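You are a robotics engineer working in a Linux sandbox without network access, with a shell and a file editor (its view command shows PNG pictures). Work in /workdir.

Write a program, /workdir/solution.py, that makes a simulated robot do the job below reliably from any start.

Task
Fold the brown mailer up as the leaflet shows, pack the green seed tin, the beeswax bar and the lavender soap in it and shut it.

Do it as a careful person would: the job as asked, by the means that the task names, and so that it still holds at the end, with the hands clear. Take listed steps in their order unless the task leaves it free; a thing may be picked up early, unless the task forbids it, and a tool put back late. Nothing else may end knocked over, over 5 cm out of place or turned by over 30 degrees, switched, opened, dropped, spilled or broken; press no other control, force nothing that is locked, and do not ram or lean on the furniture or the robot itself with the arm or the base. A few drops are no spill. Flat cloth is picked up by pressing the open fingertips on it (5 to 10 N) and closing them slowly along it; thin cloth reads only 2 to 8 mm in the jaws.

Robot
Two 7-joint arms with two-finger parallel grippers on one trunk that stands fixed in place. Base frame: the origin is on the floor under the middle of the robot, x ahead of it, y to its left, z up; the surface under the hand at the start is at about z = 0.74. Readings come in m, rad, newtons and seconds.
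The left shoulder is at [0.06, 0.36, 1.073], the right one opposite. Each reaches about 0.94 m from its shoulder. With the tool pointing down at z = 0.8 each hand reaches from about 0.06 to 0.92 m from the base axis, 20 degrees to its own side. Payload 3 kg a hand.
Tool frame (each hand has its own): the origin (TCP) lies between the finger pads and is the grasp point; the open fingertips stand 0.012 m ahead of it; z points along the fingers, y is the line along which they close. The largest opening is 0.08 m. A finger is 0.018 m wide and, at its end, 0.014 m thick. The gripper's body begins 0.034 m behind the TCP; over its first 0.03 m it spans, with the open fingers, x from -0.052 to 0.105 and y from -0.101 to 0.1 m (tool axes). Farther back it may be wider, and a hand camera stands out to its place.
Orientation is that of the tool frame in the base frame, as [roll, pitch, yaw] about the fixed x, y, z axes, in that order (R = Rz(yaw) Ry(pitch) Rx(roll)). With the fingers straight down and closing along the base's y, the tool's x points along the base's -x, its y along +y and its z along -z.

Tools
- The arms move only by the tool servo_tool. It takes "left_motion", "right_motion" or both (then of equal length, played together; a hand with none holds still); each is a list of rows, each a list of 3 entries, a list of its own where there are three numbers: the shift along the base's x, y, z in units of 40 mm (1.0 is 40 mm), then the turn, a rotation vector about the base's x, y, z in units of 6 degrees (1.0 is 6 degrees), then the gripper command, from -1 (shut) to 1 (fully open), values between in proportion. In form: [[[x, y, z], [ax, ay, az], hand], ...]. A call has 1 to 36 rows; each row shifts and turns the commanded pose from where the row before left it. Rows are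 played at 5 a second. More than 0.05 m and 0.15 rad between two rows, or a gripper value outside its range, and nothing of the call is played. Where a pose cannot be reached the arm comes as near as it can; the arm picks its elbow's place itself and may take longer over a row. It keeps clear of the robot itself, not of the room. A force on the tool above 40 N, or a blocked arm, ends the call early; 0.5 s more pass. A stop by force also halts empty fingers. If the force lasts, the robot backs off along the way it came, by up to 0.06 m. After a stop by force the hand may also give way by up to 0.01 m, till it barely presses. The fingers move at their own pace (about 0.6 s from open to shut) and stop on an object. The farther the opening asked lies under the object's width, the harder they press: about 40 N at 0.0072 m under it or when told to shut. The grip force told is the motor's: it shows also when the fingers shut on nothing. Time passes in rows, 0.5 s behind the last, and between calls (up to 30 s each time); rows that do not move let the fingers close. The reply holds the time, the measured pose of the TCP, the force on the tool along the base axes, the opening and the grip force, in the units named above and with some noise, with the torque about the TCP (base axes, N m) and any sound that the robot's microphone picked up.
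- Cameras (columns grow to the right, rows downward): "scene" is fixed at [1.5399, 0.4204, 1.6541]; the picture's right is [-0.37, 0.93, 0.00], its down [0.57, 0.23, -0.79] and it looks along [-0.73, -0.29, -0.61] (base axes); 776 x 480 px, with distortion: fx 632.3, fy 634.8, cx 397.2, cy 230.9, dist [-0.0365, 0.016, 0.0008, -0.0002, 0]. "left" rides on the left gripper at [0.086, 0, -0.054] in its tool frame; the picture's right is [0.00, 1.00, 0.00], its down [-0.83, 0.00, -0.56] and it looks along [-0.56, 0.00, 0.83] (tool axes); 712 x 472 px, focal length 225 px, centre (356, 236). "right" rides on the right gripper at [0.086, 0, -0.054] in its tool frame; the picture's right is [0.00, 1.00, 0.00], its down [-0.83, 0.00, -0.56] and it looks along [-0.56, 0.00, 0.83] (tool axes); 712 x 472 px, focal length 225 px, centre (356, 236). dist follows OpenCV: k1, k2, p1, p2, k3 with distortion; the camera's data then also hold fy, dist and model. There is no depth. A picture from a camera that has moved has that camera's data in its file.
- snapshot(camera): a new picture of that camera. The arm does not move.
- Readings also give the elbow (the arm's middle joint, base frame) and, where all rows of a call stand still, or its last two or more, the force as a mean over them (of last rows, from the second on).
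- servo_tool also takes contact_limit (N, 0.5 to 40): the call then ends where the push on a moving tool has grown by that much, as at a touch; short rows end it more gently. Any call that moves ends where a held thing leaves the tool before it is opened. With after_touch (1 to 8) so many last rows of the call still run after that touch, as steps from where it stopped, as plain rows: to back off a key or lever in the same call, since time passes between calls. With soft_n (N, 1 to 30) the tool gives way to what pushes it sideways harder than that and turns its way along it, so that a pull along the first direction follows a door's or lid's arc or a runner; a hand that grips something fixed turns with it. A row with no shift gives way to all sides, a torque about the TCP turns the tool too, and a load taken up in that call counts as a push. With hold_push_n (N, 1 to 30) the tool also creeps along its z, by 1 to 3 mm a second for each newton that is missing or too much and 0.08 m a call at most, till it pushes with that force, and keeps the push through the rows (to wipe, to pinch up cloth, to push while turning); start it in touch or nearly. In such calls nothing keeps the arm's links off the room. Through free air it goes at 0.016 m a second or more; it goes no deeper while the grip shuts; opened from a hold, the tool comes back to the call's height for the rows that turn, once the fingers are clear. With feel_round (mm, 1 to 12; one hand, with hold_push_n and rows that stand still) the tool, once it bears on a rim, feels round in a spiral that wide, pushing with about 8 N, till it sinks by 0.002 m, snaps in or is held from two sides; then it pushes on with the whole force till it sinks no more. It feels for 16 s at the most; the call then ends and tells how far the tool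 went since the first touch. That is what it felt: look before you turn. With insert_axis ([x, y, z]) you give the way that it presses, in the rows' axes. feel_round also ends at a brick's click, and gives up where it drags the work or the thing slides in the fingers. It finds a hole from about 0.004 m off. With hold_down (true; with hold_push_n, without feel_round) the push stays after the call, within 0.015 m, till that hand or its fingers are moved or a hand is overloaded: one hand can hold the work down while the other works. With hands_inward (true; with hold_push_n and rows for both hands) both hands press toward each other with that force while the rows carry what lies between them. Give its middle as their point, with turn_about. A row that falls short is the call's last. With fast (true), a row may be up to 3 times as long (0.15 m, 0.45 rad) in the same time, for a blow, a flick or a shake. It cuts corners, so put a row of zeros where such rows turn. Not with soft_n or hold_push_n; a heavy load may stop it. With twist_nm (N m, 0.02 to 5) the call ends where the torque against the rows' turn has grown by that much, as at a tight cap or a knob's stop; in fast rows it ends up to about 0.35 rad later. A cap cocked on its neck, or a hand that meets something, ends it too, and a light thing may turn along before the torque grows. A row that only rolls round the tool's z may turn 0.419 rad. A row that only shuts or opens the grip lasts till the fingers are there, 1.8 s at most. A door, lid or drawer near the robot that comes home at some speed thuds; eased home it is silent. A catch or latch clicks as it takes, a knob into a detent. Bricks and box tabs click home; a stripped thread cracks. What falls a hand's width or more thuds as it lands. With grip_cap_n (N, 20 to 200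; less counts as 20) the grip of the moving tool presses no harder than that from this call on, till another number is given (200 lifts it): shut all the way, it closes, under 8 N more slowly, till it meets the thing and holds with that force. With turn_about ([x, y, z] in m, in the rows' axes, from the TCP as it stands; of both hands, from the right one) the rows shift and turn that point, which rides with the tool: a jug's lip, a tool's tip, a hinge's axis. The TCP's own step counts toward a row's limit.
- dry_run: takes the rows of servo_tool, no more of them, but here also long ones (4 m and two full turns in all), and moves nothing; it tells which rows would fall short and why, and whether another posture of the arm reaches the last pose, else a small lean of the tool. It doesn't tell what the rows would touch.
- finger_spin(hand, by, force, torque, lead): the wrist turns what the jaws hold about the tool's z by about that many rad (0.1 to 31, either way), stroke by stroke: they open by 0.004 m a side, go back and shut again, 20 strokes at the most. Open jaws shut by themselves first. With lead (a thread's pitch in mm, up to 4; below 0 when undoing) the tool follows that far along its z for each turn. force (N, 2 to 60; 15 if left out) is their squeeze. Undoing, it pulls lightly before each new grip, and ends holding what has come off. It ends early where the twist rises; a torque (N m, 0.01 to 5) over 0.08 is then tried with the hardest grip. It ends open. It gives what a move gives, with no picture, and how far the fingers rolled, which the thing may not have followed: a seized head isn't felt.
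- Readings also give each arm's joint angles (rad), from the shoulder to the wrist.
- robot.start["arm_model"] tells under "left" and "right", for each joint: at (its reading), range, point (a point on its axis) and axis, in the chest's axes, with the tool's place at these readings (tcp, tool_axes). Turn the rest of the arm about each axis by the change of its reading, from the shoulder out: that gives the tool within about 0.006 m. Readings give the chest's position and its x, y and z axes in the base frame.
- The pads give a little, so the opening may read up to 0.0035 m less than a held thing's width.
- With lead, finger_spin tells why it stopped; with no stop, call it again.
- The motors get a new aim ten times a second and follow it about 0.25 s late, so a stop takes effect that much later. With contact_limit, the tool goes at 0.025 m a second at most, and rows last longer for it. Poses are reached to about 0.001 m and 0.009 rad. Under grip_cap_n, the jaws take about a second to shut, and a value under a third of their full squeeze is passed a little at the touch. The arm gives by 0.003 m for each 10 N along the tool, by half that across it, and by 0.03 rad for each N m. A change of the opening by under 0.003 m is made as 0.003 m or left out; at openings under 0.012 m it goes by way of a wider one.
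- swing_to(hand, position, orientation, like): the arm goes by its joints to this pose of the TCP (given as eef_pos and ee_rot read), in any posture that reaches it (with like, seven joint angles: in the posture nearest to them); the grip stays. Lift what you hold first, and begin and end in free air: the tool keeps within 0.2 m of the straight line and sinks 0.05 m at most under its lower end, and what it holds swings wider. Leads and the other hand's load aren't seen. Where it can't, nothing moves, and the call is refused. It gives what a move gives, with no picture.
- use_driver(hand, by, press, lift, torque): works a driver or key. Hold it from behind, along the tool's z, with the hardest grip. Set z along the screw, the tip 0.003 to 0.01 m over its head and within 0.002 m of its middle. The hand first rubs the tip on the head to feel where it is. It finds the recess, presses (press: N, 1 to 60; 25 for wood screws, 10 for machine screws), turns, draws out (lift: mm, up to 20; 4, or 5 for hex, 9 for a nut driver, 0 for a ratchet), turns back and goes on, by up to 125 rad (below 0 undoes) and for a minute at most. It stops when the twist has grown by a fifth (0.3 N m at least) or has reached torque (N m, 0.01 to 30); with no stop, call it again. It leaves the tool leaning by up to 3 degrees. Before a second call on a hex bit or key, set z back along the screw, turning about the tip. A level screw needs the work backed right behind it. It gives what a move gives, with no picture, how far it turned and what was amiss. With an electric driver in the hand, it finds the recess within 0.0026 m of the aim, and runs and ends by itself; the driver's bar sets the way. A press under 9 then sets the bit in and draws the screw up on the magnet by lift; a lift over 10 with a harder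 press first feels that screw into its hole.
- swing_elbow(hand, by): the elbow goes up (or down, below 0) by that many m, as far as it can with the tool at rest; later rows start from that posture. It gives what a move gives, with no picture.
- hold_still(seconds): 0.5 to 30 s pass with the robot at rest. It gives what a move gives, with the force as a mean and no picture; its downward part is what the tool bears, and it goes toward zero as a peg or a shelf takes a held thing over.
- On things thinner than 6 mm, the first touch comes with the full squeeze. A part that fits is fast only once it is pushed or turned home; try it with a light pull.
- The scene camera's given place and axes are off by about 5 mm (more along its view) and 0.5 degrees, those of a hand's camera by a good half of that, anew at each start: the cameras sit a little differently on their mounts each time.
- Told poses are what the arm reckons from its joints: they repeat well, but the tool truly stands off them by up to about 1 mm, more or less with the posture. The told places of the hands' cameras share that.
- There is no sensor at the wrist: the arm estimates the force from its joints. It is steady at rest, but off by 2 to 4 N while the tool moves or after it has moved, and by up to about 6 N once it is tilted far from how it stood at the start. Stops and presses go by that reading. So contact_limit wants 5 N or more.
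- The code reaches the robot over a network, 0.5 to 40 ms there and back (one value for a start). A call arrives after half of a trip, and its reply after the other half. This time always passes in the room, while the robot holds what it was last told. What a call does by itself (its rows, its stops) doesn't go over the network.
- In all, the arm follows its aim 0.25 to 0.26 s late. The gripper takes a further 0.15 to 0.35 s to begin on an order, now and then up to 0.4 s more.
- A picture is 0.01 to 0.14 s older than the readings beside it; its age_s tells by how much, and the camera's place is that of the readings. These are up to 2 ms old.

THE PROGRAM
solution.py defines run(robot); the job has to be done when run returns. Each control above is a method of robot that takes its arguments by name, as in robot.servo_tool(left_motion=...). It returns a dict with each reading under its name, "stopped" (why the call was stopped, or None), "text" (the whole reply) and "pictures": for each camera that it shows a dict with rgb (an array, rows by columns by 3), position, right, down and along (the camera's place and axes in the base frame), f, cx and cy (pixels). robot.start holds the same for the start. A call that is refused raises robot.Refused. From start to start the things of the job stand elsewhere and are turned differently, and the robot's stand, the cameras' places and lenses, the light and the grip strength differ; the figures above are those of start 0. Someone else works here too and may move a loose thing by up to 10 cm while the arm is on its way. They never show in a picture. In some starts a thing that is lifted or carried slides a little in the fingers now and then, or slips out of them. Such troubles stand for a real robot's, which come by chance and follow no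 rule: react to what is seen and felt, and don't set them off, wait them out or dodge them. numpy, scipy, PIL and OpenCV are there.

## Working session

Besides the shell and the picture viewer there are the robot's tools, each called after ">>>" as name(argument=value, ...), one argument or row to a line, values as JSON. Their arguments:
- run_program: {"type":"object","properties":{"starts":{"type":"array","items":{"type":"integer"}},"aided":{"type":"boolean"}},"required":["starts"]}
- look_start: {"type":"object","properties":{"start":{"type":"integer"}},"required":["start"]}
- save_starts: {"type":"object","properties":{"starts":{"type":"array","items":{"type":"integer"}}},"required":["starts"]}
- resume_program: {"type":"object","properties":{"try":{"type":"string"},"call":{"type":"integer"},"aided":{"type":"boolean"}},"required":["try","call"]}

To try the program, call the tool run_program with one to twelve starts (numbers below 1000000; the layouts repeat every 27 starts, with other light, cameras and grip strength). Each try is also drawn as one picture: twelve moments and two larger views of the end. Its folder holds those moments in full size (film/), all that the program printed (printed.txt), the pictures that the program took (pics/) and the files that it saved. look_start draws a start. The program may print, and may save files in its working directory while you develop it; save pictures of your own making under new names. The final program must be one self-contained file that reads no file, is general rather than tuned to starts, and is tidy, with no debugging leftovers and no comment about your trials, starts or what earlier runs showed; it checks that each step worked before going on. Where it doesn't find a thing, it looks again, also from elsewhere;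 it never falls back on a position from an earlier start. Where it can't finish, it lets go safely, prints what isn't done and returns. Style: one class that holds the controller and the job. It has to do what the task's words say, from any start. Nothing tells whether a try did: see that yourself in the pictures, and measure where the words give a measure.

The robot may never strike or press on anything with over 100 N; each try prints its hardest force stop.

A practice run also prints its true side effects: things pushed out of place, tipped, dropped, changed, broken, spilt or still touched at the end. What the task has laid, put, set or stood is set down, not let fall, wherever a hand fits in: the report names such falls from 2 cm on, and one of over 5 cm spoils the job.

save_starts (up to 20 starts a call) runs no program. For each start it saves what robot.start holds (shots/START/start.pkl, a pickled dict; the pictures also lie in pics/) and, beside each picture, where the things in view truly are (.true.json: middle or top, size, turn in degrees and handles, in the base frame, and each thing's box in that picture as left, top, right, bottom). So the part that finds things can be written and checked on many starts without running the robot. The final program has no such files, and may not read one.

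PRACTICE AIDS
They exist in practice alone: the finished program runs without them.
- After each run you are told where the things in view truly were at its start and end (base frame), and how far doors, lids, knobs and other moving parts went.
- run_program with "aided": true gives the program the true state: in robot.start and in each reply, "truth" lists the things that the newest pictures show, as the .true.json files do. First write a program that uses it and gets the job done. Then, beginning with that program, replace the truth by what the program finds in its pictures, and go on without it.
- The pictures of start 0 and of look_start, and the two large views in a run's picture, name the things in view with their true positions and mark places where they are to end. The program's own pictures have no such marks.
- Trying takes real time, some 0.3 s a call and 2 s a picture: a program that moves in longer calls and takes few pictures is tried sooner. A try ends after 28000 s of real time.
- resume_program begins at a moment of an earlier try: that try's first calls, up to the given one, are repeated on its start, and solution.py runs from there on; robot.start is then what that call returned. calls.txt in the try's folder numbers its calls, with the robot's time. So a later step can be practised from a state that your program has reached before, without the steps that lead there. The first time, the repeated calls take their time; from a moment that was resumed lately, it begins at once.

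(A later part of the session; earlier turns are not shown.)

```bash
cd /workdir && cat src/a_head.py src/b_core.py
```

```text
"""Fold a roll-end mailer from its flat blank, pack three goods in it and shut it.

Lengths are in mm and angles in degrees. World points use the base's x and y, with z counted from the
table. Mailer points lie about the middle of its floor: x along the creases of the front and back
walls, y toward the lid. A pose is the place of the fingertips, the tool's axes and, if given, the
opening of the jaws.
"""
import contextlib
import itertools
import re
from functools import partial

import cv2
import numpy as np
from scipy.linalg import block_diag
from scipy.optimize import least_squares
from scipy.spatial.transform import Rotation

HANDS = ("left", "right")
OTHER = {"left": "right", "right": "left"}
SIDE = {"left": 1, "right": -1}
TABLE = 740.0
TIP = 12.6
UP = np.array([0.0, 0.0, 1.0])

# The arms: modified Denavit-Hartenberg rows, the sense of each reading, and where they stand.
LINKS = ((0, 0, 0), (0, 0, -90), (0, 316, 90), (82.5, 0, 90), (-82.5, 384, -90), (0, 0, 90), (88, 0, 90))
SENSE = {"left": np.array([-1, 1, -1, -1, -1, -1, -1]), "right": np.array([1, 1, 1, -1, 1, -1, 1])}
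SHOULDER = {"left": np.array([60, 360, 1073 - TABLE]), "right": np.array([60, -360, 1073 - TABLE])}
WRIST = 207 + TIP
STIFFNESS = 2.6  # newtons for each mm by which a hand is held off its aim
ARM = 17  # of an arm's spheres, so many cover its links and the rest its hand

# The leaflet's width, depth and height, and the height reckoned for anything else in the way.
LEAFLET = (420, 153, 265)
CLUTTER = 130

# The goods' length, width and height; which chroma differs from the table's, by how much, and from what height up.
GOODS = {
    "green seed tin": ((61, 43, 17), 0, -0.24, 10),
    "lavender soap": ((62, 40, 18), 1, -0.27, 0),
    "beeswax bar": ((66, 34, 17), 1, 0.27, 0),
}
ROUNDING = 3  # the radius of their edges

# In the order of packing: the side of the mailer, and the x at which each is let go and comes to rest.
PLACES = {"lavender soap": (-1, -30, -47.5), "green seed tin": (1, 30, 46), "beeswax bar": (0, -1.5, -1.5)}

# The point about which the flat blank needs least room to turn.
PIVOT = np.array([0.0, 37.0, 3.0])

# Outlines that have to stay clear: of the finished box, with the side flaps out, and with all flaps out.
BOX = [(x, y, z) for x in (-96, 0, 96) for y, z in ((-55, 0), (55, 0), (125, 200))]
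FLAPS = BOX + [(x, y, 0) for x in (-217, -150, 150, 217) for y in (-50, 0, 50)]
BLANK = FLAPS + [(x, y, 0) for x in (-135, -70, 0, 70, 135) for y in (-109, 120, 190, 260)]

# The orthophoto of the table: its cell size and the world place of every cell.
CELL = 4.0
GRID = np.stack(np.meshgrid(np.arange(100, 1150, CELL), np.arange(-650, 850, CELL), indexing="ij"), -1)
PLANE = np.dstack([GRID, np.zeros(GRID.shape[:2])])


def sin(degrees):
    return np.sin(np.radians(degrees))


def cos(degrees):
    return np.cos(np.radians(degrees))


def wrap(degrees):
    return (degrees + 180) % 360 - 180


def bearing(vector):
    return np.degrees(np.arctan2(vector[1], vector[0]))


def turn(x=0.0, y=0.0, z=0.0):
    """The matrix of a rotation vector."""
    return cv2.Rodrigues(np.radians([x, y, z], dtype=float))[0]


def turn_between(start, end):
    """The rotation vector that takes one set of axes to another."""
    return Rotation.from_matrix(end @ start.T).as_rotvec(degrees=True)


def down(camera, lean_y=0.0, lean_x=0.0):
    """Tool axes with the fingers down, the camera toward a bearing and the wrist leaning to +y and +x."""
    c, s = cos(camera), sin(camera)
    return turn(y=lean_x) @ turn(x=-lean_y) @ np.array([[c, s, 0], [s, -c, 0], [0, 0, -1.0]])


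def raised(pose, height):
    return (pose[0] + height * UP, *pose[1:])


def sides_of(outline):
    """The sides of a convex outline: start, way along, way out and length."""
    corners = np.c_[outline, np.zeros(len(outline))]
    for start, end in zip(corners, np.roll(corners, -1, 0)):
        length = np.linalg.norm(end - start)
        out = np.cross(end - start, UP) / length
        yield start, (end - start) / length, out * np.sign(out @ (start - corners.mean(0))), length


def rim_of(outline):
    """Points along both faces of a panel's rim, points a millimetre farther along, and points just beside the rim."""
    rim = []
    for (start, along, out, length), face in itertools.product(sides_of(outline), (0, 3)):
        count = int(length / 18) + 1
        for point in start + np.outer(np.arange(count) + 0.5, along) * length / count:
            rim.append((point + face * UP, point + face * UP + along, point + np.clip(face, 0.1, 2.9) * UP + 0.8 * out))
    return np.swapaxes(rim, 0, 1)


def cut_panels():
    """The blank's panels, parents first: name -> (parent, point on the crease, way out of it, outline)."""
    def across(half):
        return half + [(-x, y) for x, y in half[::-1]]

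    def along(half):
        return half + [(x, -y) for x, y in half[::-1]]

    panels = {
        "floor": (None, None, None, across([(93.3, -51.5), (93.3, 51.5)])),
        "front": ("floor", (0, -51.5), (0, -1), across([(90, -51.5), (90, -108.7)])),
        "back": ("floor", (0, 51.5), (0, 1), across([(90, 51.5), (90, 109.5)])),
        "lid": ("back", (0, 109.5), (0, 1), across([(82, 109.5), (82, 209.1)])),
        "tuck": ("lid", (0, 209.1), (0, 1), across([(81, 209.1), (81, 235), (74, 252), (58, 260.5)])),
    }
    ear = [(90, 54.2), (133, 54.2), (137, 58.2), (137, 90.8), (112, 104.9), (90, 106.5)]
    wing = [(82, 112.5), (90, 114), (98, 117), (106, 123), (114, 131), (123, 143), (130.5, 155), (130.5, 187), (82, 202)]
    for side in (1, -1):
        for name, parent, outline in (
                ("front ear", "front", [(x, -y) for x, y in ear]),
                ("back ear", "back", ear),
                ("outer", "floor", along([(93.3, 52.7), (151.3, 52.7)])),
                ("top", ("outer", side), along([(151.3, 48.5), (158.2, 48.5)])),
                ("inner", ("top", side), along([(158.2, 48.5), (214.6, 45.6)])),
                ("wing", "lid", wing)):
            outline = [(side * x, y) for x, y in outline]
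            panels[name, side] = (parent, (outline[0][0], 0), (side, 0), outline)
    return panels


PANELS = cut_panels()
CREASES = list(PANELS)[1:]
RIMS = {name: rim_of(panel[3]) for name, panel in PANELS.items()}
BOUNDS = {name: np.array([(*out[:2], out @ start) for start, _, out, _ in sides_of(panel[3])]) for name, panel in PANELS.items()}


class MailerJob:
    def __init__(self, robot):
        self.robot = robot
        self.reply = robot.start
        self.limits = np.array(robot.start["arm_model"]["left"]["range"]).T
        self.aim = {hand: self.pose(hand) for hand in HANDS}
        self.gap = {hand: self.opening(hand) for hand in HANDS}
        self.mounts = {camera: np.zeros(6) for camera in ("scene",) + HANDS}
        self.wood = {camera: np.zeros(3) for camera in self.mounts}
        self.state = np.zeros(3 + len(CREASES))
        self.goods = {}
        self.stowed = set()
        self.locked = set()
        self.balked = set()
        self.clicks = 0
        self.held = self.pressing = self.work_place = self.certainty = None
        self.leaflet = self.support = self.bare = self.siding = None
        self.clutter = np.full(GRID.shape[:2], np.inf)

    # ------------------------------------------------------------------ readings

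    def heed(self, reply):
        """Count the clicks that the robot has heard, and keep the readings of a reply that has any."""
        self.clicks += bool(re.search("heard:.*click", reply["text"]))
        if "left_eef_pos" in reply:
            self.reply = reply
        return reply

    def pose(self, hand):
        axes = Rotation.from_euler("xyz", self.reply[hand + "_ee_rot"]).as_matrix()
        return np.array(self.reply[hand + "_eef_pos"]) * 1000 - TABLE * UP + TIP * axes[:, 2], axes

    def joints(self, hand):
        return np.array(self.reply[hand + "_joint angles"])

    def opening(self, hand):
        return self.reply[hand + "_finger_gap"] * 1000

    @property
    def centre(self):
        return np.array([*self.state[:2], 0.0])

    @property
    def yaw(self):
        return self.state[2]

    def angle(self, crease):
        return self.state[3 + CREASES.index(crease)]

    def expect(self, angles):
        for crease, angle in angles.items():
            self.state[3 + CREASES.index(crease)] = angle

    def world(self, pose):
        """A pose given about the mailer, in the world."""
        spin = turn(z=self.yaw)
        return (self.centre + spin @ pose[0], spin @ pose[1], *pose[2:])

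    def local(self, point):
        return (point - self.centre) @ turn(z=self.yaw)

    def footprint(self, *place):
        """The cells that the flat blank covers, as it lies or at another place and turn."""
        return self.stencil([panel[3] for panel in PANELS.values()], *place or (self.centre, self.yaw))

    def folded(self):
        """For each panel, the turn and shift that take it from the flat blank to its place in the world."""
        places = {"floor": (turn(z=self.yaw), self.centre)}
        for crease, angle in zip(CREASES, self.state[3:]):
            parent, point, way, _ = PANELS[crease]
            spin, shift = places[parent]
            fold, point = turn(way[1] * angle, -way[0] * angle), np.array([*point, 1.5])
            places[crease] = spin @ fold, shift + spin @ (point - fold @ point)
        return places

    def rims(self):
        return np.hstack([RIMS[name] @ spin.T + shift for name, (spin, shift) in self.folded().items()])

    def card_points(self):
        """World points along the rims of all panels."""
        return np.vstack([RIMS[name][0, RIMS[name][0, :, 2] > 0] @ spin.T + shift for name, (spin, shift) in self.folded().items()])

    # ------------------------------------------------------------------ the arms' shape

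    @staticmethod
    def chain(hand, joints):
        """The frames of the seven links and of the fingertips."""
        frame = np.eye(4)
        frame[:3, 3] = SHOULDER[hand]
        frames = []
        for (a, d, twist), angle in zip(LINKS, SENSE[hand] * joints + (0, 0, 0, 0, 0, np.pi, 0)):
            c, s, ct, st = np.cos(angle), np.sin(angle), 1 - abs(twist) / 90, twist / 90
            frame = frame @ [[c, -s, 0, a], [s * ct, c * ct, -st, -st * d], [s * st, c * st, ct, ct * d], [0, 0, 0, 1]]
            frames.append(frame)
        return np.array(frames + [frame @ [[-1, 0, 0, 0], [0, -1, 0, 0], [0, 0, 1, WRIST], [0, 0, 0, 1]]])

    @staticmethod
    def hand_spheres(gap=0.0):
        """Spheres (x, y, z, radius) about the fingertips that cover fingers, gripper, camera and wrist."""
        body = [(0, y, z, 22) for y in np.linspace(-80, 80, 7) for z in (-68, -100)]
        fingers = [(0, side * (gap / 2 + radius * 0.85), z, radius)
                   for side in (-1, 1) for z, radius in ((-8, 8), (-21, 10), (-36, 13))]
        camera = [(95, 0, -80, 21), (60, 0, -98, 12), (-42, -8, -62, 11), (-42, 8, -62, 11), (-42, 0, -82, 13)]
        return np.array(body + fingers + camera + [(0, 0, z, 45) for z in (-150, -190, -230, -265)])

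    def hand_at(self, tip, axes, gap=0.0):
        balls = self.hand_spheres(gap)
        return np.c_[tip + balls[:, :3] @ axes.T, balls[:, 3]]

    def spheres(self, hand, joints, gap=0.0):
        """World spheres that cover a whole arm; the left arm is the right one's mirror image."""
        side = 1 if hand == "right" else -1
        frames = self.chain(hand, joints)
        links = {
            2: [(0, 0, z, 62) for z in (-220, -165, -110, -50)],
            3: [(0, 0, z, 62) for z in (-60, 0, 60)],
            4: [(0, 0, z, 60) for z in (-310, -260, -210)] + [(0, side * 78, z, 35) for z in (-200, -150, -100, -50)]
               + [(0, side * 75, 0, 52)],
            5: [(0, 0, 0, 52), (45, 20, 0, 52)],
            7: self.hand_spheres(gap),
        }
        return np.vstack([np.c_[np.array(balls)[:, :3] @ frames[link, :3, :3].T + frames[link, :3, 3], np.array(balls)[:, 3]]
                          for link, balls in links.items()])

    def solve(self, hand, pose, joints, rounds=40):
        """Joints that reach a pose by least steps, as the robot's own controller takes them, and the miss."""
        for _ in range(rounds):
            frames = self.chain(hand, joints)
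            tip = frames[7, :3, 3]
            error = np.r_[pose[0] - tip, 3.5 * turn_between(frames[7, :3, :3], pose[1])]
            miss = np.linalg.norm(error)
            if miss < 0.5:
                break
            axes = frames[:7, :3, 2] * SENSE[hand][:, None]
            rates = np.c_[np.cross(axes, tip - frames[:7, :3, 3]), 200 * axes].T
            step = rates.T @ np.linalg.solve(rates @ rates.T + 100 * np.eye(6), error * min(1, 80 / miss))
            joints = np.clip(joints + step, *self.limits)
        return joints, miss

    @staticmethod
    def spare_reach(hand, tips, axes):
        """How much farther from the shoulder the wrist could be with the fingertips at these places."""
        wrist = tips - WRIST * axes[:, 2] - SHOULDER[hand]
        along = wrist @ axes[:, 2]
        across = np.linalg.norm(wrist - along[..., None] * axes[:, 2], axis=-1)
        return 719 - np.hypot(along, across - 88)

    def room(self, points, but=()):
        """How far world points are from the leaflet, the clutter and the loose goods."""
        room = np.maximum(self.at(self.clutter, points), points[..., 2] - CLUTTER)
        if self.leaflet:
            width, depth, height = LEAFLET
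            x, y, z = np.moveaxis((points - self.leaflet[0]) @ turn(z=self.leaflet[1]), -1, 0)
            face = (z * depth - y * height) / np.hypot(depth, height)
            room = np.minimum(room, np.max([np.abs(x) - width / 2, face, z - height, y - depth - 50], 0))
        for name, (centre, yaw) in self.goods.items():
            if name not in (*but, self.held):
                beyond = np.abs((points - centre) @ turn(z=yaw)) - np.multiply(GOODS[name][0], (0.5, 0.5, 1))
                room = np.minimum(room, np.linalg.norm(beyond.clip(0), axis=-1))
        return room

    def hand_room(self, tips, axes, gap=0.0, but=()):
        """The room round a hand with its fingertips at each of these places."""
        balls = self.hand_spheres(gap)
        return (self.room(np.asarray(tips)[..., None, :] + balls[:, :3] @ axes.T, but) - balls[:, 3]).min(-1)

    @staticmethod
    def apart(these, those):
        """For each of these spheres, its distance from the nearest of those."""
        return (np.linalg.norm(these[:, None, :3] - those[:, :3], axis=2) - those[:, 3]).min(1) - these[:, 3]

    def fixtures(self, hand):
        """Spheres over both shoulders' columns, the other shoulder and the mailer."""
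        columns = [(*SHOULDER[side][:2], z, 70) for side in HANDS for z in (20, 100, 180)] + [(*SHOULDER[OTHER[hand]], 90)]
        card = self.card_points()
        return np.vstack([columns, np.c_[card, np.full(len(card), 4)]])

    def surroundings(self, hand):
        other = OTHER[hand]
        return np.vstack([self.spheres(other, self.joints(other), self.gap[other]), self.fixtures(hand)])

    def clearance(self, balls, around):
        """How far an arm, beyond its shoulder, is from anything else, and its forearm from folding onto it."""
        others = np.minimum(self.apart(balls, around), np.minimum(self.room(balls[:, :3]), balls[:, 2]) - balls[:, 3])
        return min(others[2:].min(), 2 * (self.apart(balls[10:15], balls[:3]).min() - 48))

    @staticmethod
    def narrow(room):
        return max(0, 50 - room) ** 2 / 10

    def follow(self, hand, joints, way, around):
        """What it costs to servo through poses from these joints, and the arm's spheres at each of them."""
        path, misses = [], []
        for pose in way:
            joints, miss = self.solve(hand, pose, joints, 15)
            path.append(joints)
            misses.append(miss)
        path, shapes = np.array(path), np.array([self.spheres(hand, joints, self.gap[hand]) for joints in path])
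        free, inward, stretch = np.abs(path[:, None] - self.limits).min(), max(0, -path[:, 2].min()), max(0, 1.05 - path[:, 3].min())
        room = min(self.clearance(balls[:ARM], around) for balls in shapes)
        return 30 * max(misses) + max(0, 28 - 100 * free) ** 2 / 8 + 80 * inward ** 2 + 500 * stretch ** 2 + self.narrow(room), shapes

    def postures(self, hand, way, around):
        """Postures in which to begin a way, the plainest first: cost, joints and the spheres along the way."""
        heading = np.radians(bearing(way[0][0] - SHOULDER[hand])) * SENSE[hand][0]
        for wrist, swivel in itertools.product((0, 2, -2), (0, 0.7, -0.7, 1.4)):
            seed = np.array([heading - 0.8 * swivel, 0.3 + 0.4 * abs(swivel), swivel, 1.9, wrist, 0.9, 0])
            seed[6] = np.radians(bearing(way[0][1][:, 0] @ self.chain(hand, seed)[7, :3, :3])) * SENSE[hand][6]
            seed[6] = np.clip((seed[6] - self.limits[:, 6].mean() + np.pi) % (2 * np.pi) - np.pi + self.limits[:, 6].mean(), *self.limits[:, 6])
            joints, _ = self.solve(hand, way[0], seed)
            cost, shapes = self.follow(hand, joints, way, around)
            cost += 8 * abs(swivel) + 3 * abs(wrist) + np.abs(joints - self.joints(hand)).max()
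            yield cost, joints, shapes

    def effort(self, hand, way):
        """The cost of a way in its best posture, with the other arm out of the way."""
        return min(option[0] for option in self.postures(hand, way, self.fixtures(hand)))

    def posture(self, hand, way, partner=()):
        """The cost and the joints of the best posture for a way that leaves room for the other hand's coming one."""
        other = OTHER[hand]
        partners = list(self.postures(other, partner, self.fixtures(other))) if partner else []
        options = []
        for cost, joints, mine in self.postures(hand, way, self.fixtures(hand) if partner else self.surroundings(hand)):
            cost += min([more + self.narrow(min(self.apart(np.vstack(these[:, :ARM]), np.vstack(those)).min()
                                                for these, those in ((mine, theirs), (theirs, mine))))
                         for more, _, theirs in partners], default=0)
            options.append((cost, joints))
            if cost < 8:
                break
        return min(options, key=lambda option: option[0])

    # ------------------------------------------------------------------ moving

    def move(self, left=(), right=(), step=30.0, sweep=7.0, retries=2, **options):
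        """Servo through world poses, both hands in time. Returns why the robot stopped early, if it did."""
        ways = {hand: way for hand, way in zip(HANDS, (left, right)) if len(way)}
        rows, heading = {hand: [] for hand in ways}, []
        for index in range(max(map(len, ways.values()))):
            legs = {}
            for hand, way in ways.items():
                (was, were), (tip, axes, *gap) = self.aim[hand], way[min(index, len(way) - 1)]
                legs[hand] = tip - was - TIP * (axes - were)[:, 2], turn_between(were, axes)
                self.aim[hand], self.gap[hand] = (np.array(tip, float), axes), gap[0] if gap else self.gap[hand]
            size = max(max(np.linalg.norm(shift) / step, np.linalg.norm(spin) / sweep) for shift, spin in legs.values())
            count = int(size + 0.999) or 1
            heading += [index] * count
            for hand, (shift, spin) in legs.items():
                rows[hand] += [[(shift / count / 40).tolist(), (spin / count / 6).tolist(), min(self.gap[hand] / 40 - 1, 1)]] * count
        for first in range(0, len(heading), 36):
            self.heed(self.robot.servo_tool(**{hand + "_motion": rows[hand][first:first + 36] for hand in rows}, **options))
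            stop, aims = self.reply["stopped"], dict(self.aim)
            if not stop and "out of reach" in self.reply["text"]:
                self.aim.update({hand: self.pose(hand) for hand in ways})
                if max(np.linalg.norm(self.aim[hand][0] - aims[hand][0]) for hand in ways) > 6:
                    raise ValueError("a pose is out of reach")
                break
            if not stop:
                continue
            touched = "as much as was asked" in stop or "left the tool" in stop
            self.aim.update({hand: self.pose(hand) for hand in (ways if touched else HANDS)})
            if touched:
                return stop
            snagged = re.search(rf"row (\d+) \({self.pressing} hand\)", stop)
            if not snagged or not retries:
                raise RuntimeError(stop)
            if self.pressing not in ways:
                self.go(self.pressing, aims[self.pressing], step=4, retries=0)
            index = heading[min(first + int(snagged[1]), len(heading)) - 1]
            return self.move(left[index:] or left[-1:], right[index:] or right[-1:], step, sweep, retries - 1, **options)
        for hand in ways:
            if np.linalg.norm(self.pose(hand)[0] - self.aim[hand][0]) > 16:
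                raise RuntimeError(f"the {hand} hand is held back")
        return None

    def go(self, hand, *way, **options):
        return self.move(**{hand: way}, **options)

    def work(self, hand, *way, **options):
        """Servo through poses given about the mailer."""
        return self.go(hand, *map(self.world, way), **options)

    def shift(self, hand, by=(0, 0, 0), back=0.0, **options):
        """Move a hand by a world vector and back along its fingers."""
        tip, axes = self.aim[hand]
        return self.go(hand, (tip + by - back * axes[:, 2], axes), **options)

    def rise(self, hand, height):
        """Go straight up, or as far up as the arm can."""
            return self.shift(hand, height * UP, step=18)

    def grip(self, hand, gap, force=200):
        self.go(hand, (*self.aim[hand], gap), grip_cap_n=force)

    def wait(self, seconds):
        if self.heed(self.robot.hold_still(seconds=seconds))["stopped"]:
            raise RuntimeError(self.reply["stopped"])

    def press(self, hand, force, axes=None):
        """Press the fingertips straight down on flat card, by aiming so far under it that the arm gives."""
        tip, were = self.aim[hand]
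        self.pressing = hand
        for _ in range(2):
            level = min(self.pose(hand)[0][2], 5.5)
            self.go(hand, (np.array([*tip[:2], level - force / STIFFNESS]), were if axes is None else axes), step=4, sweep=3)
        if self.pose(hand)[0][2] > 10:
            raise RuntimeError(f"the {hand} hand is not pressing on flat card")

    def lift_off(self, height):
        """Raise the hand that presses on the card."""
        tip, axes = self.aim[self.pressing]
        self.go(self.pressing, (np.array([*tip[:2], 10]), axes), (np.array([*tip[:2], 10 + height]), axes), step=12)
        self.pressing = None

    def let_go(self, hand, gap=30, back=50):
        """Open and draw back; shutting the jaws there tells whether the card has clung to a finger."""
        tip, axes = self.aim[hand]
        for _ in range(4):
            self.grip(hand, gap)
            self.go(hand, *[(tip - distance * axes[:, 2], axes) for distance in (4, 10, 18, 28, back)], step=16)
            self.grip(hand, 0, 20)
            if self.opening(hand) < 1.2:
                return
            self.go(hand, (tip, axes), step=8, contact_limit=8)
        raise RuntimeError(f"the card clings to the {hand} hand")

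    def routes(self, hand, way, partner=()):
        """Free swings to the first of these world poses, in the posture that suits them all: both ends, and the joints."""
        around = self.surroundings(hand)
        goal = self.posture(hand, way, partner)[1]

        def room_at(joints):
            return self.clearance(self.spheres(hand, joints, self.gap[hand]), around)

        def climb(pose, joints, height):
            path, strain, rise = [joints], 0, max(0, height - pose[0][2])
            for _ in range(int(rise / 20)):
                joints, miss = self.solve(hand, raised(pose, 20), joints)
                if miss > 1:
                    break
                strain = max(strain, np.abs(joints - path[-1]).max() - 0.14)
                pose = raised(pose, 20)
                path.append(joints)
            return pose[:2], path[-1], path[:0:-2], strain

        least, others = min(0, room_at(self.joints(hand))), []
        for heights in ((0, 0), (150, 0), (150, 150), (260, 0), (0, 260), (260, 260), (350, 350), (450, 450)):
            ends, (start, end), climbs, strains = zip(*map(climb, (self.aim[hand], way[0]), (self.joints(hand), goal), heights))
            swing = np.linspace(start, end, 14)[1:-1]
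            room = min(map(room_at, itertools.chain(swing, *climbs)))
            tips, line = np.array([self.chain(hand, joints)[7, :3, 3] for joints in swing]), np.linspace(ends[0][0], ends[1][0], 20)
            if tips[:, 2].min() < line[:, 2].min() - 35 or np.linalg.norm(tips[:, None] - line, axis=2).min(1).max() > 180:
                room = min(room, line[:, 2].min() - 50 - LEAFLET[2])  # the robot will find a way of its own
            if room >= 25 and not any(strains):
                yield ends, end
            elif room >= least:
                others.append((100 * sum(strains) - min(room, 25), ends, end))
        yield from (route[1:] for route in sorted(others, key=lambda route: route[0]))

    def travel(self, hand, *way, partner=(), yielding=False):
        """Swing to the first of these world poses. Where no way is free, the arm unfolds, or the other one yields if it is idle."""
        for (start, (tip, axes)), joints in self.routes(hand, way, partner):
            try:
                if np.linalg.norm(start[0] - self.aim[hand][0]) > 1:
                    self.go(hand, start, step=40)
                self.heed(self.robot.swing_to(hand=hand, position=((tip - TIP * axes[:, 2] + TABLE * UP) / 1000).tolist(),
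                                              orientation=Rotation.from_matrix(axes).as_euler("xyz").tolist(), like=joints.tolist()))
            except (ValueError, self.robot.Refused):
                continue
            if self.reply["stopped"]:
                raise RuntimeError(self.reply["stopped"])
            self.aim[hand] = self.pose(hand)
            if np.linalg.norm(tip - way[0][0]) > 1 or way[0][2:] not in ((), (self.gap[hand],)):
                self.go(hand, way[0], step=40)
            return
        other, outward = OTHER[hand], (self.aim[hand][0] - SHOULDER[hand]) * (1, 1, 0)
        if np.linalg.norm(outward) < 320:
            self.shift(hand, outward * (360 / np.linalg.norm(outward) - 1))
        elif yielding or self.aim[other][0][2] < 200:
            raise RuntimeError(f"no free way for the {hand} hand")
        else:
            self.travel(other, (np.array([420, 480 * SIDE[other], 400]), down(110 * SIDE[other])), yielding=True)
            yielding = True
        self.travel(hand, *way, partner=partner, yielding=yielding)

    def come(self, hand, *way, partner=()):
        """Travel to the first of these poses about the mailer."""
        self.travel(hand, *map(self.world, way), partner=[self.world(pose) for pose in partner])

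    def make_way(self, hand, *places):
        """Take the other hand well out of the way of this one's work, which may lead to these places."""
        other = OTHER[hand]
        self.park(other, least=max([350, *(SIDE[other] * place[1] + 230 for place in places)]))

    def park(self, *hands, least=-np.inf):
        """Take hands up and aside, with their cameras on the mailer."""
        for hand in sorted(hands, key=lambda hand: (self.aim[hand][0][2] > 300, -self.aim[hand][0][2])):
            side = SIDE[hand]
            y = side * max(side * self.centre[1] + 200, least)
            tip, axes = np.array([np.clip(self.centre[0] - 60, 440, 520), y, 315]), down(110 * side, 18 * side)
            if np.linalg.norm(tip - self.aim[hand][0]) > 40 or np.linalg.norm(turn_between(self.aim[hand][1], axes)) > 10:
                self.travel(hand, (tip, axes))
```

```bash
cd /workdir && cat src/f_fold.py src/g_main.py
```

```text
    # ------------------------------------------------------------------ poses about the mailer

    @staticmethod
    def finger_extent(axes, normal):
        """How far the shut fingertips reach from their middle along a direction."""
        return 9.6 * abs(normal @ axes[:, 0]) + 12 * abs(normal @ axes[:, 1])

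    @staticmethod
    def on_wall(side, angle, radius, lean, x=0.0, camera=None, extent=8.0):
        """Fingertips against the outside of the front (-1) or back (1) wall, at a radius from its crease."""
        y = 51.5 + radius * cos(angle) + 1.5 * sin(angle) + extent * cos(lean)
        z = 1.5 + radius * sin(angle) - 1.5 * cos(angle) - extent * sin(lean)
        return np.array([x, side * y, z]), down(90 * side if camera is None else camera, lean * side), 0

    def on_ear(self, side, wall, wall_angle, angle, radius, height, axes):
        """Fingertips against the outside of an ear of the front (-1) or back (1) wall."""
        up = np.array([0, wall * cos(wall_angle), sin(wall_angle)])
        inward = np.array([0, -wall * sin(wall_angle), cos(wall_angle)])
        out = np.array([side, 0, 0])
        normal = out * sin(angle) - inward * cos(angle)
        touch = (side * 90, wall * 51.5, 1.5) + up * height + radius * (out * cos(angle) + inward * sin(angle))
        return touch + normal * (1.5 + self.finger_extent(axes, normal)), axes, 0

    @staticmethod
    def tilted(side, tilt, pose):
        """A pose carried along as one side of the mailer is raised about the opposite edge of its floor."""
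        spin, edge = turn(y=-side * tilt), np.array([-side * 93, 0, 0])
        return (edge + spin @ (pose[0] - edge), spin @ pose[1], *pose[2:])

    def on_flap(self, side, outer, bend, radius, lean, deeper=0.0, tilt=0.0, y=0.0, gap=0.0, out=0.0):
        """The back of a finger against a side flap's inner wall, which is bent against its outer wall."""
        x, z = (93.3, 1.5) + sum(length * np.array([cos(angle), sin(angle)]) for length, angle in (
            (58, outer), (6.9, outer + bend / 2), (radius, outer + bend), (1.5, outer + bend - 90)))
        axes = down(-90, 0, side * lean)
        touch = self.tilted(side, tilt, (np.array([side * x, y, z]), axes))[0]
        return touch + deeper * axes[:, 2] + (12 + gap / 2) * np.array([side * cos(lean), 0, -sin(lean)]) + (side * out, 0, 0), axes, gap

    @staticmethod
    def astride(side, x, z, gap, lean=0.0):
        """The jaws astride a side wall, with the outer finger's pad at x and z."""
        return np.array([side * (x - gap / 2 * cos(lean)), 0, z + gap / 2 * sin(lean)]), down(-90, 0, side * lean)

    @staticmethod
    def on_lid(angle, height):
        """A point up the lid, which stands at an angle, and the ways up it and out of its inside."""
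        up = np.array([0, -sin(angle - 1.5), cos(angle - 1.5)])
        return (0, 53, 59.5) + height * up, up, np.array([0, -up[2], up[1]])

    def on_wing(self, side, angle, height, radius, lid, swivel, out=0.0):
        """A corner of the fingertips against the outside of a wing."""
        point, _, forward = self.on_lid(lid, height)
        outward = np.array([side, 0, 0])
        normal = outward * sin(angle) - forward * cos(angle)
        axes = turn(z=side * swivel) @ down(90 - 90 * side, 0, 42 * side)
        corner = axes @ (np.tanh(4 * normal @ axes) * (9.6, 12, 0))
        touch = point + outward * (82 + out) + radius * (outward * cos(angle) + forward * sin(angle))
        return touch + corner + normal * (1.5 + self.finger_extent(axes, normal) - normal @ corner), axes, 0

    def on_tuck(self, lid, angle, radius, lean, off=0.0, deeper=0.0):
        """An edge of the fingertips on the outside of the tuck flap."""
        _, along, inward = self.on_lid(lid + angle, 0)
        axes = down(-90, -lean)
        touch = self.on_lid(lid, 99.6)[0] + radius * along - (1.5 + off) * inward + (0, deeper, 0)
        return touch + axes @ (-9 * np.tanh(8 * inward @ axes[:, 0]), 0, 0.6), axes, 0

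    def round_tuck(self, lid, angle):
        """The jaws on both faces of the tuck flap, from its left corner."""
        along = self.on_lid(lid + angle, 0)[1]
        return self.on_lid(lid, 99.6)[0] + 26 * along + (-58, 0, 0), turn(x=lid + angle - 1.5) @ down(0, 0, -55)

    def round_front(self, x, camera, lean=0.0, height=38.0):
        """The jaws on both faces of the front wall, from above."""
        angle = np.clip(self.angle("front"), 78, 92)
        return np.array([x, -51.5 - (height + 5) / np.tan(np.radians(angle)), height]), down(camera, angle - 90, lean)

    # ------------------------------------------------------------------ holding and moving the mailer

    def take_hold(self, hand, pose, *then, partner=()):
        """Close the jaws on card at the pose that a function gives, after a close look."""
        def back(distance):
            tip, axes = pose()
            return tip - distance * axes[:, 2], axes, 36

        self.come(hand, raised(back(35), 35), pose(), *then, partner=partner)
        self.look()
        self.work(hand, back(35))
        if self.work(hand, pose(), step=8, contact_limit=7):
            raise RuntimeError("the fingers came down on the card")
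        self.grip(hand, 0)
        if not 1.2 < self.opening(hand) < 14:
            raise RuntimeError("the jaws missed the card")

    def front_hold(self, hand):
        side = SIDE[hand]
        return self.round_front(-56 * side, 90 + 90 * side, -30 * side)

    @staticmethod
    def side_hold(hand):
        return np.array([-90.0 * SIDE[hand], -22, 42]), down(-90, -38)

    def settle(self, poses, outline, yaw):
        """Move the mailer to where these poses can be taken, unless they can be here."""
        upright = self.angle("front") > 66
        yaw = yaw if upright and abs(wrap(self.yaw - yaw - 5)) > 18 else self.yaw
        near = self.centre if yaw == self.yaw else np.array([max(self.work_place[0][0], 560 - yaw / 1.7), self.centre[1], 0])
        stations = self.stations(poses, outline, yaw, near, stay=35 * (yaw == self.yaw), swivels=(0, -10, 10) if upright else (0,))
        place, yaw = self.first_free(stations)
        if np.linalg.norm(place - self.centre) < 13 and yaw == self.yaw:
            return
        if upright:
            self.carry(place, yaw)
        else:
            self.drag(place)
        self.review()

    def drag(self, place):
        """Slide the mailer along under a fingertip on its floor."""
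        way = [(np.array([0, -8, 6]) + t * self.local(place), down(-90)) for t in np.linspace(0, 1, 4)]
        hand = min(HANDS, key=lambda hand: self.effort(hand, [self.world(pose) for pose in way]))
        self.make_way(hand, place)
        self.pin(hand, *way[0][0][:2], way[0][1], 9, *way)
        self.shift(hand, 1.08 * (place - self.centre), step=6)
        self.state[:2] = place[:2]
        self.lift_off(100)

    def carry(self, place, yaw):
        """Move and turn the mailer by its front wall, just clear of the table."""
        by = wrap(yaw - self.yaw)
        options = []
        for hand, camera in itertools.product(HANDS, (0, 180)):
            tip, axes = self.round_front(0, camera)
            way = [((place - self.centre) * t @ turn(z=self.yaw) + turn(z=by * t) @ tip + 7 * UP, turn(z=by * t) @ axes)
                   for t in np.linspace(0, 1, 7)]
            cost = self.effort(hand, [self.world(pose) for pose in way])
            room = min(self.hand_room(*self.world(pose)) for pose in way)
            options.append((cost + 8 * max(0, 15 - room), hand, camera, way))
        _, hand, camera, way = min(options, key=lambda option: option[0])
        self.make_way(hand, place)
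        self.take_hold(hand, lambda: self.round_front(0, camera), *way)
        tip, axes = self.aim[hand]
        by, start = wrap(yaw - self.yaw), self.centre
        way = [(start + (place - start) * t + turn(z=by * t) @ (tip - start), turn(z=by * t) @ axes) for t in np.linspace(0, 1, 7)]
        try:
            stop = self.go(hand, *[raised(pose, 7) for pose in way], way[-1], step=14, sweep=4)
        finally:
            by = turn_between(axes, self.pose(hand)[1])[2]
            self.state[:3] = *(self.pose(hand)[0] + turn(z=by) @ (start - tip))[:2], self.yaw + by
        if stop:
            raise RuntimeError(stop)
        self.let_go(hand)

    # ------------------------------------------------------------------ laying the blank out

    def plan_work(self):
        """Choose where the blank is to lie, and map how far each cell of the table is out of the work's way."""
        circle = [(233 * cos(angle), 37 + 233 * sin(angle), 0) for angle in range(0, 360, 15)]
        poses = {"right": [(PIVOT, down(-90, -8)), self.on_wall(-1, 1, 68, 3, 30), self.on_wall(-1, 1, 66, 0, 30, 0),
                           self.on_wall(-1, 55, 45, 22, 30), self.on_wall(-1, 135, 45, 24, 30)],
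                 "left": [(np.array([-25, 12, 6]), down(90, 22)), self.on_wall(1, 8, 215, 42)]}
        self.work_place = place, yaw = self.stations(poses, circle, 0, np.array([560, self.centre[1], 0]), GOODS)[0][1:]
        _, aside, turned = self.stations(self.crease_poses(), BLANK, yaw, place, GOODS, stay=35)[0]
        pivot = place + turn(z=yaw) @ PIVOT
        drag = pivot - self.world((PIVOT, np.eye(3)))[0]
        free = np.any([self.footprint(self.centre + t * drag, self.yaw) | self.footprint(place + 1.1 * t * (aside - place), turned)
                       for t in np.linspace(0, 1, 5)], 0)
        free |= self.stencil([self.oblong(110, 420, 210)], place, yaw)
        free |= (np.linalg.norm(GRID - pivot[:2], axis=2) < 233) | self.stencil([self.oblong(220, 470, 20)], place, 0)
        behind = (GRID[..., 0] > place[0]) & (np.abs(GRID[..., 1] - place[1]) < 200)
        self.siding = self.distance_to(free | behind)

    def lay_out(self):
        """Pin the blank with one fingertip, drag it to its place and push it round the pin with the other hand."""
        place, yaw = self.work_place
        goal = place + turn(z=yaw) @ PIVOT
        for _ in range(24):
            pivot = self.centre + turn(z=self.yaw) @ PIVOT
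            drag, by = goal - pivot, wrap(yaw - self.yaw)
            there = np.linalg.norm(drag) < 16
            if there and abs(by) < 5:
                break
            hand = "right" if there or self.spare_reach("right", pivot, down(-90, -8)) > 12 else "left"
            axes = down(90 * SIDE[hand], 8 * SIDE[hand])
            if hand != self.pressing or np.linalg.norm(self.aim[hand][0] - pivot) > 32:
                if self.pressing:
                    self.lift_off(40)
                if self.aim[hand][0][2] > 60 or np.linalg.norm(self.aim[hand][0] - pivot) > 120:
                    self.park(OTHER[hand], least=350 if hand == "left" else -np.inf)
                    pushes = [(goal + 200 * turn(z=angle)[:, 0], down(90)) for angle in (130, 80, 30) if hand == "right"]
                    self.travel(hand, (pivot + 70 * UP, axes, 0), (pivot, axes), (goal, axes), partner=pushes)
                    self.look()
                pivot = self.centre + turn(z=self.yaw) @ PIVOT
                self.go(hand, (pivot + 30 * UP, axes), (pivot + 6 * UP, axes), step=15)
                self.press(hand, 9)
                self.look()
            elif there:
                self.push_round(1.1 * by)
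            else:
                self.go(hand, (self.aim[hand][0] + drag * (1.15, 1.15, 0), axes), step=6)
                self.state[:2] += drag[:2]
                self.look()
        if self.pressing:
            self.lift_off(50)
        self.review()
        if self.in_the_way():
            self.clear_table()

    def push_round(self, by):
        """One stroke of the left fingertips on an edge of the blank, round the pin of the right ones."""
        sense = np.sign(by)
        pin = self.pose("right")[0] * (1, 1, 0)
        edges = (((188, -47), (0, -1), 70), ((-188, 47), (0, 1), 70), ((81, 224), (1, 0), 45), ((-137, -76), (-1, 0), 40),
                 ((101, -105.7), (0.07, -1), 20), ((-118, 191), (-0.3, 0.95), 14))
        other = self.spheres("right", self.joints("right"))
        options = []
        for (edge, normal, most), camera in itertools.product(edges, (60, 90, 120)):
            point, normal = (np.array([sense * x, y, 0]) @ turn(z=-self.yaw) for x, y in (edge, normal))
            arm = self.centre + point - pin
            axes, way = down(camera), []
            for angle in np.linspace(0, np.clip(by, -most, most), int(min(abs(by), most) / 6) + 2):
                spin = turn(z=angle)
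                tip = pin + spin @ (arm + normal * self.finger_extent(axes, spin @ normal)) + 0.3 * UP
                beside = abs(wrap(bearing(tip - pin) - camera)) < 75 and wrap(bearing(tip - pin) - bearing(pin - SHOULDER["left"]) - 60) > -8
                balls = np.vstack([self.hand_at(tip + rise * UP, axes) for rise in (0, 70, 140)])
                room = min(self.hand_room(tip, axes), self.apart(balls, other).min() - 12, np.hypot(*(tip - SHOULDER["left"])[:2]) - 315)
                if not beside or min(self.spare_reach("left", tip, axes), room) < 12:
                    break
                way.append((tip, axes, 0))
                reached = angle
            if len(way) > 1:
                cost = self.posture("left", way[::4] + way[-1:])[0] / 3 + 100 * (edge in self.balked)
                options.append((abs(reached) - cost, abs(reached), way, edge, normal))
        for _, angle, way, edge, normal in sorted(options, key=lambda option: -option[0]):
            start, end = ((pose[0] + 10 * turn(z=turned) @ normal, *pose[1:]) for pose, turned in ((way[0], 0), (way[-1], sense * angle)))
            if any(self.routes("left", [raised(start, 50), start, *way[::4]])):
                break
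        else:
            raise RuntimeError("no edge of the blank is in reach")
        self.balked.add(edge)
        self.travel("left", raised(start, 50), start, *way[::4])
        away = end[0] + (end[0] - pin) / 8 + 90 * UP, end[1]
        self.go("left", raised(start, 10), raised(start, 4), start, *way, end, raised(end, 20), away, step=12)
        self.balked.clear()
        by = 0.9 * sense * angle
        self.state[:3] = *(pin + turn(z=by) @ (self.centre - pin) - angle / 3.5 * turn(z=by / 2) @ normal)[:2], self.yaw + by
        self.look()

    # ------------------------------------------------------------------ front and back walls

    def pin(self, hand, x, y, axes, force, *then, partner=()):
        """Come over a point of the mailer, look, and press it on the table."""
        low = np.array([x, y, 11.0]), axes, 0
        self.come(hand, raised(low, 80), low, *then, partner=partner)
        self.look()
        self.work(hand, raised(low, 40), low, step=15)
        self.press(hand, force)

    def rub(self, angle, radius=55):
        return self.on_wall(-1, angle, radius, -1, 30, 0, 12)

    def rub_front_up(self):
        """Feel for the table and for the flat front wall's edge, press on that and rub it up."""
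< truncated lines 262-406 >
...):
        """Bending the ears has pushed the back wall out: pull it upright again by one of them."""
        side = -SIDE[hand]
        crease = np.array([0, 51.5, 1.5])

        def on_ear(wall):
            spin = turn(x=wall - 69)
            return crease + spin @ (side * 86, -9.5, 40.5), spin @ down(-90, 8)

        wall = self.angle("back")
        self.come(hand, (*raised(on_ear(wall), 55), 28), on_ear(wall), on_ear(97))
        self.work(hand, on_ear(wall), step=10)
        self.grip(hand, 0, 20)
        self.work(hand, *map(on_ear, np.linspace(wall, 97, 4)), step=4, sweep=4)
        self.wait(8)
        self.grip(hand, 24)
        self.shift(hand, back=45, step=12)
        self.expect({"back": 85, ("back ear", side): 91})

    def roll_poses(self, side):
        hand = "right" if side > 0 else "left"
        return {hand: [self.on_flap(side, 0, 0, 56.4, 25, 10, 10, -22, out=15), self.astride(side, 96, 10, 20)],
                OTHER[hand]: [self.front_hold(OTHER[hand])]}

    def roll_side(self, side):
        """Stand a side flap up, roll it over the ears and press its tab into the slot in the floor."""
        hand = "right" if side > 0 else "left"
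        holder, clicks = OTHER[hand], self.clicks
        self.settle(self.roll_poses(side), FLAPS, -90)
        self.take_hold(holder, partial(self.front_hold, holder), partner=self.roll_poses(side)[hand])
        if self.angle("back") < 82:
            self.right_back_wall(hand)

        def flap(*values, **named):
            return self.on_flap(side, *values, **named)

        under = flap(0, 0, 56.4, 25, 10, 10, -22, out=15)
        if self.angle(("outer", side)) < 25:
            self.come(hand, raised(under, 70), under, flap(60, 40, 44, 18), self.astride(side, 96, 10, 20))
            self.look()
            hold = self.local(self.aim[holder][0]), turn(z=-self.yaw) @ self.aim[holder][1]
            self.move(**{hand: [self.world(under)], holder: [self.world(self.tilted(side, 10, hold))]}, step=12, sweep=2)
            lift = ((0, 0, 10, 10), (10, 2, 11, 7), (20, 8, 11, 3), (30, 15, 11, 0), (42, 24, 11, 0))
            self.move(**{hand: [self.world(flap(outer, bend, 56.4, 25, deeper, tilt, -22)) for outer, bend, deeper, tilt in lift],
                         holder: [self.world(self.tilted(side, values[3], hold)) for values in lift]}, step=6, sweep=1.2)
            over = ((52, 33, 22, -18), (62, 42, 18, -12), (75, 52, 12, -6), (88, 65, 6, 0), (92, 80, 3, 0))
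            self.work(hand, *[flap(outer, bend, 44, lean, y=y) for outer, bend, lean, y in over], step=8)
            self.wait(5)
            self.work(hand, flap(75, 62, 44, 10), flap(60, 52, 44, 12), flap(45, 45, 44, 12), flap(45, 45, 44, 12, out=25), step=12)
        else:
            self.come(hand, raised(flap(35, 45, 44, 12, out=35), 80), self.astride(side, 96, 10, 20))
            self.work(hand, flap(35, 45, 44, 12, out=35), step=12)
        self.work(hand, flap(45, 45, 44, 12, out=25, gap=54), step=12)
        self.grip(hand, 54)
        self.work(hand, *[flap(outer, bend, 46, 12, gap=54) for outer, bend in ((50, 50), (62, 55), (78, 65), (88, 78))], step=8)
        self.work(hand, self.astride(side, 103, 50, 54, 12), self.astride(side, 96.5, 48, 54, 12), step=4)
        for x, z, gap, lean in ((96.5, 38, 52, 6), (96.5, 30, 42, 0), (96.5, 24, 32, 0), (96, 21, 22, 0), (96, 21, 15, 0)):
            self.insist(hand, self.astride(side, x, z, gap, lean), step=4)
            self.grip(hand, gap)
        self.insist(hand, self.astride(side, 95.5, 21, 10), step=4)
        self.grip(hand, 0, 20)
        self.insist(hand, self.astride(side, 95.5, 9, 10), step=1.5)
        self.grip(hand, 24)
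        upright = down(-90)
        self.work(hand, (np.array([side * 90, 0, 30]), upright), (np.array([side * 88, 0, 85]), upright), step=10)
        self.grip(hand, 0)
        square = {(part, side): 90 for part in ("outer", "top", "inner", "front ear", "back ear")}
        self.expect({**square, "front": 89, "back": 89})
        self.let_go(holder)
        self.work(hand, (np.array([side * 88, 0, 68]), upright), step=10)
        for z in (53, 49.5, 46.5):
            self.work(hand, (np.array([side * 88, 0, z]), upright), step=1.5)
            if self.clicks > clicks:
                self.locked.update(square)
                break
        self.work(hand, (np.array([side * 88, 0, 62]), upright), (np.array([side * 88, 0, 100]), upright), step=12)
        self.review(("outer", side))

    def insist(self, hand, pose, **options):
        """Go to a pose about the mailer, also where the card slides in the jaws on the way."""
        for _ in range(4):
            if not self.work(hand, pose, **options):
                return

    # ------------------------------------------------------------------ the lid

    def fold_wing(self, side):
        """Hold the far side wall and bend a wing round until it springs back to just inside square."""
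        hand = "right" if side > 0 else "left"
        lid = self.angle("lid")

        def wing(*values, **named):
            return self.on_wing(side, *values, **named)

        start = min(-25, self.angle(("wing", side)) - 25)
        behind = [wing(start, 48, 38, lid, 0, out=45), wing(start, 48, 38, lid, 0)]
        # A flat wing draws the lid forward at first; one that has been bent before only pushes it back.
        drawn = (4, 10, 12, 12, 2, -5, -9, -11) if self.angle(("wing", side)) < 45 else (0, 0, 0, 0, -6, -12, -17, -20)
        way = [wing(angle, height, radius, lid + by, swivel) for by, (angle, height, radius, swivel) in zip(drawn, (
            (10, 48, 38, 0), (30, 45, 37, -5), (55, 40, 35, -20), (90, 34, 33, -45),
            (120, 30, 32, -62), (140, 30, 32, -72), (150, 30, 32, -78), (155, 30, 32, -79)))]
        self.settle({hand: [behind[0], way[3], way[-1]], OTHER[hand]: [self.side_hold(OTHER[hand])]}, BOX, -90)
        self.take_hold(OTHER[hand], partial(self.side_hold, OTHER[hand]), partner=behind + way[1::2])
        self.come(hand, (np.array([side * 200, -20, 140]), behind[0][1], 0), *behind, *way[1::2])
        self.look()
        self.work(hand, behind[0])
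        self.work(hand, behind[1], *way, step=8)
        self.wait(10)
        clear = wing(75, 34, 38, lid + 2, -45)
        self.work(hand, way[5], way[4], wing(90, 34, 33, lid + 2, -45), clear, step=10)
        self.work(hand, (clear[0] + (side * 60, -60, 30), clear[1]))
        self.expect({("wing", side): 96})
        self.let_go(OTHER[hand], 32)
        self.review(("wing", side), "lid")

    def fold_tuck(self):
        """Take the tuck flap by its faces and turn it forward."""
        way = [self.round_tuck(*values) for values in ((-28, 25), (-30, 50), (-30, 75), (-30, 90), (-30, 100))]
        poses = [self.round_tuck(-17, 0), *way[::2]]
        self.settle({"left": poses, "right": [self.side_hold("right")]}, BOX, -90)
        self.take_hold("right", partial(self.side_hold, "right"), partner=poses)
        self.take_hold("left", lambda: self.round_tuck(self.angle("lid"), self.angle("tuck")), *way[::2])
        self.work("left", *way, step=8, sweep=4.5)
        self.wait(8)
        self.work("left", self.round_tuck(-28, 80), self.round_tuck(-26, 60), step=8, sweep=4.5)
        self.let_go("left")
        self.expect({"tuck": 53})
        self.let_go("right", 32)
        self.review("tuck", "lid")

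    def shut(self):
        """Bring the lid down with one hand, steady it with the other while the flap is tucked in, and press it home."""
        def stop(z, y=64.5):
            return np.array([0, y, z]), down(90, 2), 0

        def on_top(z):
            return np.array([0, -37, z]), down(-90, -25), 0

        self.settle({"right": [self.on_tuck(-17, 53, 30, 0, 50), self.on_tuck(69, 111, 24, 30, deeper=-22), on_top(60)],
                     "left": [stop(11), stop(130, 100)]}, BOX, 0)
        lid, tuck = self.angle("lid"), self.angle("tuck")
        farther = [values for values in ((4, 70, 34, 0), (20, 76, 34, 0), (35, 78, 34, 0), (45, 78, 34, 10)) if values[0] > lid + 12]
        sweep = [self.on_tuck(*values) for values in ((lid, tuck, 34, 0), (lid + 8, tuck + 9, 34, 0), *farther, (50, 78, 32, 15))]
        self.come("right", raised(self.on_tuck(lid, tuck, 30, 0, 15), 40), *sweep[::2], self.on_tuck(52, 118, 30, 30), on_top(60),
                  partner=[stop(130, 120), stop(11)])
        self.work("right", self.on_tuck(lid, tuck, 30, 0, 15))
        self.work("right", *sweep, step=8)
        self.expect({"lid": 52, "tuck": 62})
        self.come("left", stop(130, 120), stop(11))
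        self.look("lid", "tuck")
        self.work("left", stop(90, 78), step=20)
        self.work("left", stop(44, 78), stop(44), stop(34), step=5)
        afresh = ((48, 50, 26, 10, 6), (48, 50, 34, 5, 6), (50, 62, 34, 5), (50, 78, 32, 15))
        self.work("right", *[self.on_tuck(*values) for values in afresh], step=5)
        lag = 0.0
        for values, z in (((52, 95, 30, 25), 34), ((52, 110, 30, 30), 34), ((52, 118, 30, 30), 34), ((52, 118, 30, 30), 34),
                          ((57, 117, 28, 30), 29.5), ((62, 115, 26, 30), 25), ((66, 113, 25, 30), 21.5), ((69, 111, 24, 30), 19)):
            self.move([self.world(stop(z))], [self.world(self.on_tuck(*values, deeper=lag))], step=4)
            give = {hand: self.local(self.pose(hand)[0]) - self.local(self.aim[hand][0]) for hand in HANDS}
            lag = give["left"][1] - give["right"][1]
            if lag > 14:
                raise RuntimeError("the tuck flap does not give")
        toward = turn(z=self.yaw)[:, 1]
        self.shift("right", -18 * toward, step=4)
        self.shift("right", -22 * toward + 40 * UP, step=10)
        self.work("left", stop(11), step=3)
        self.work("right", on_top(110))
        self.work("right", on_top(85), step=8)
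        self.work("right", on_top(60), step=2.5)
        self.work("left", stop(11, 72), stop(100, 85), step=20)
        self.wait(5)
        self.work("right", on_top(75), step=3)
        self.work("right", on_top(120))
        self.expect({"lid": 91, "tuck": 92})
        self.review("lid", "tuck")

    # ------------------------------------------------------------------ the job

    def steps(self):
        """The job in the leaflet's order: what each step is, how it is done, how to tell that it is, and the creases it works."""
        def laid_out():
            return abs(wrap(self.yaw - self.work_place[1])) < 9 and np.linalg.norm(self.centre - self.work_place[0]) < 25

        def within(low, high, *creases):
            return lambda: all(low < self.angle(crease) < high for crease in creases)

        yield "finding the things", self.survey, lambda: self.siding is not None, ()
        yield "making room", self.clear_table, lambda: not self.in_the_way(), ()
        yield "laying the blank out", self.lay_out, laid_out, ()
        yield "raising the front wall", self.fold_front, within(68, 100, "front"), ("front",)
        yield "creasing the back wall", self.crease_back, within(28, 100, "back"), ("front", "back")
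        yield "standing both walls up", self.fold_walls, within(79, 100, "front", "back"), ("front", "back", "lid")
        for side in (1, -1):
            ears = ("back ear", side), ("front ear", side)
            yield "folding the ears in", partial(self.fold_ears, side), within(84, 125, *ears), ("back", *ears)
        for side in (-1, 1):
            flap = ("outer", side), ("top", side), ("inner", side)
            yield "locking a side wall", partial(self.roll_side, side), partial(self.locked.issuperset, flap), ("back", *flap)
        for side in (1, -1):
            yield "folding a wing", partial(self.fold_wing, side), within(86, 115, ("wing", side)), ("lid", ("wing", side))
        yield "folding the tuck flap", self.fold_tuck, within(35, 90, "tuck"), ("lid", "tuck")
        for name in PLACES:
            yield "packing the " + name, partial(self.pack, name), lambda name=name: name not in self.goods, ()
        yield "shutting the lid", self.shut, lambda: self.angle("lid") > 86 and self.angle("tuck") > 72, ("lid", "tuck")

    def survey(self):
        """Find the blank, the leaflet and the goods, and calibrate the cameras on the blank."""
        self.move(*[[raised(self.aim[hand], max(0, 330 - self.aim[hand][0][2]))] for hand in HANDS], step=40)
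        views = self.snap("scene", *HANDS)
        for apart in (0, 260, 380):
            if apart:
                views += self.look_from(480, 0, apart, 135)
            if self.find_blank(views):
                break
        else:
            raise RuntimeError("the blank is not to be seen")
        x, y, _ = self.world((PIVOT, np.eye(3)))[0]
        views += self.look_from(max(x - 190, 380), y, 190, 135) + self.look_from(min(x + 50, 660), y, 190, 45)
        self.calibrate(views)
        covered = self.map_table(views)
        self.goods = {name: self.seek_good(name, views) for name in GOODS}
        self.map_clutter(covered)
        self.plan_work()

    def recover(self, creases):
        """After a mishap, put down what is held, get both hands clear and look afresh."""
        if self.reply["stopped"]:
            self.aim = {hand: self.pose(hand) for hand in HANDS}
        self.pressing = None
        self.move(*[[self.pose(hand)] for hand in HANDS], step=4)
        self.wait(1)
        low = sorted((hand for hand in HANDS if self.aim[hand][0][2] < 200), key=lambda hand: -self.aim[hand][0][2])
        for hand in low:
                if self.held and self.opening(hand) > 25 and self.gap[hand] == 0:
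                    self.set_down(hand)
                else:
                    self.let_go(hand, max(self.gap[hand], self.opening(hand) + 16 * (self.opening(hand) > 1)), 80)
        if self.siding is None:
            return
        for hand in low:
            self.rise(hand, 130)
        self.review(*creases)
        if self.held:
            self.goods[self.held], self.held = self.seek_good(self.held, self.snap("scene", *HANDS)), None

    @staticmethod
    def tried(name, action):
        try:
            action()
        except Exception as trouble:
            print(f"{name}: {trouble}")
            return False
        return True

    def attempt(self, name, work, done, creases):
        """Do a step until it is seen to be done; whatever goes wrong, get clear before the next try."""
        for _ in range(6):
            if not any(self.tried(name, action) for action in [work] + [partial(self.recover, creases)] * 4):
                return False
            if done():
                return True
        return False

    def run(self):
        steps = list(self.steps())
        for index, step in enumerate(steps):
            if not self.attempt(*step):
                print("Not done: " + ", ".join(name for name, *_ in steps[index:]))
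                return
        print("The mailer is folded, packed and shut.")


def run(robot):
    MailerJob(robot).run()
```

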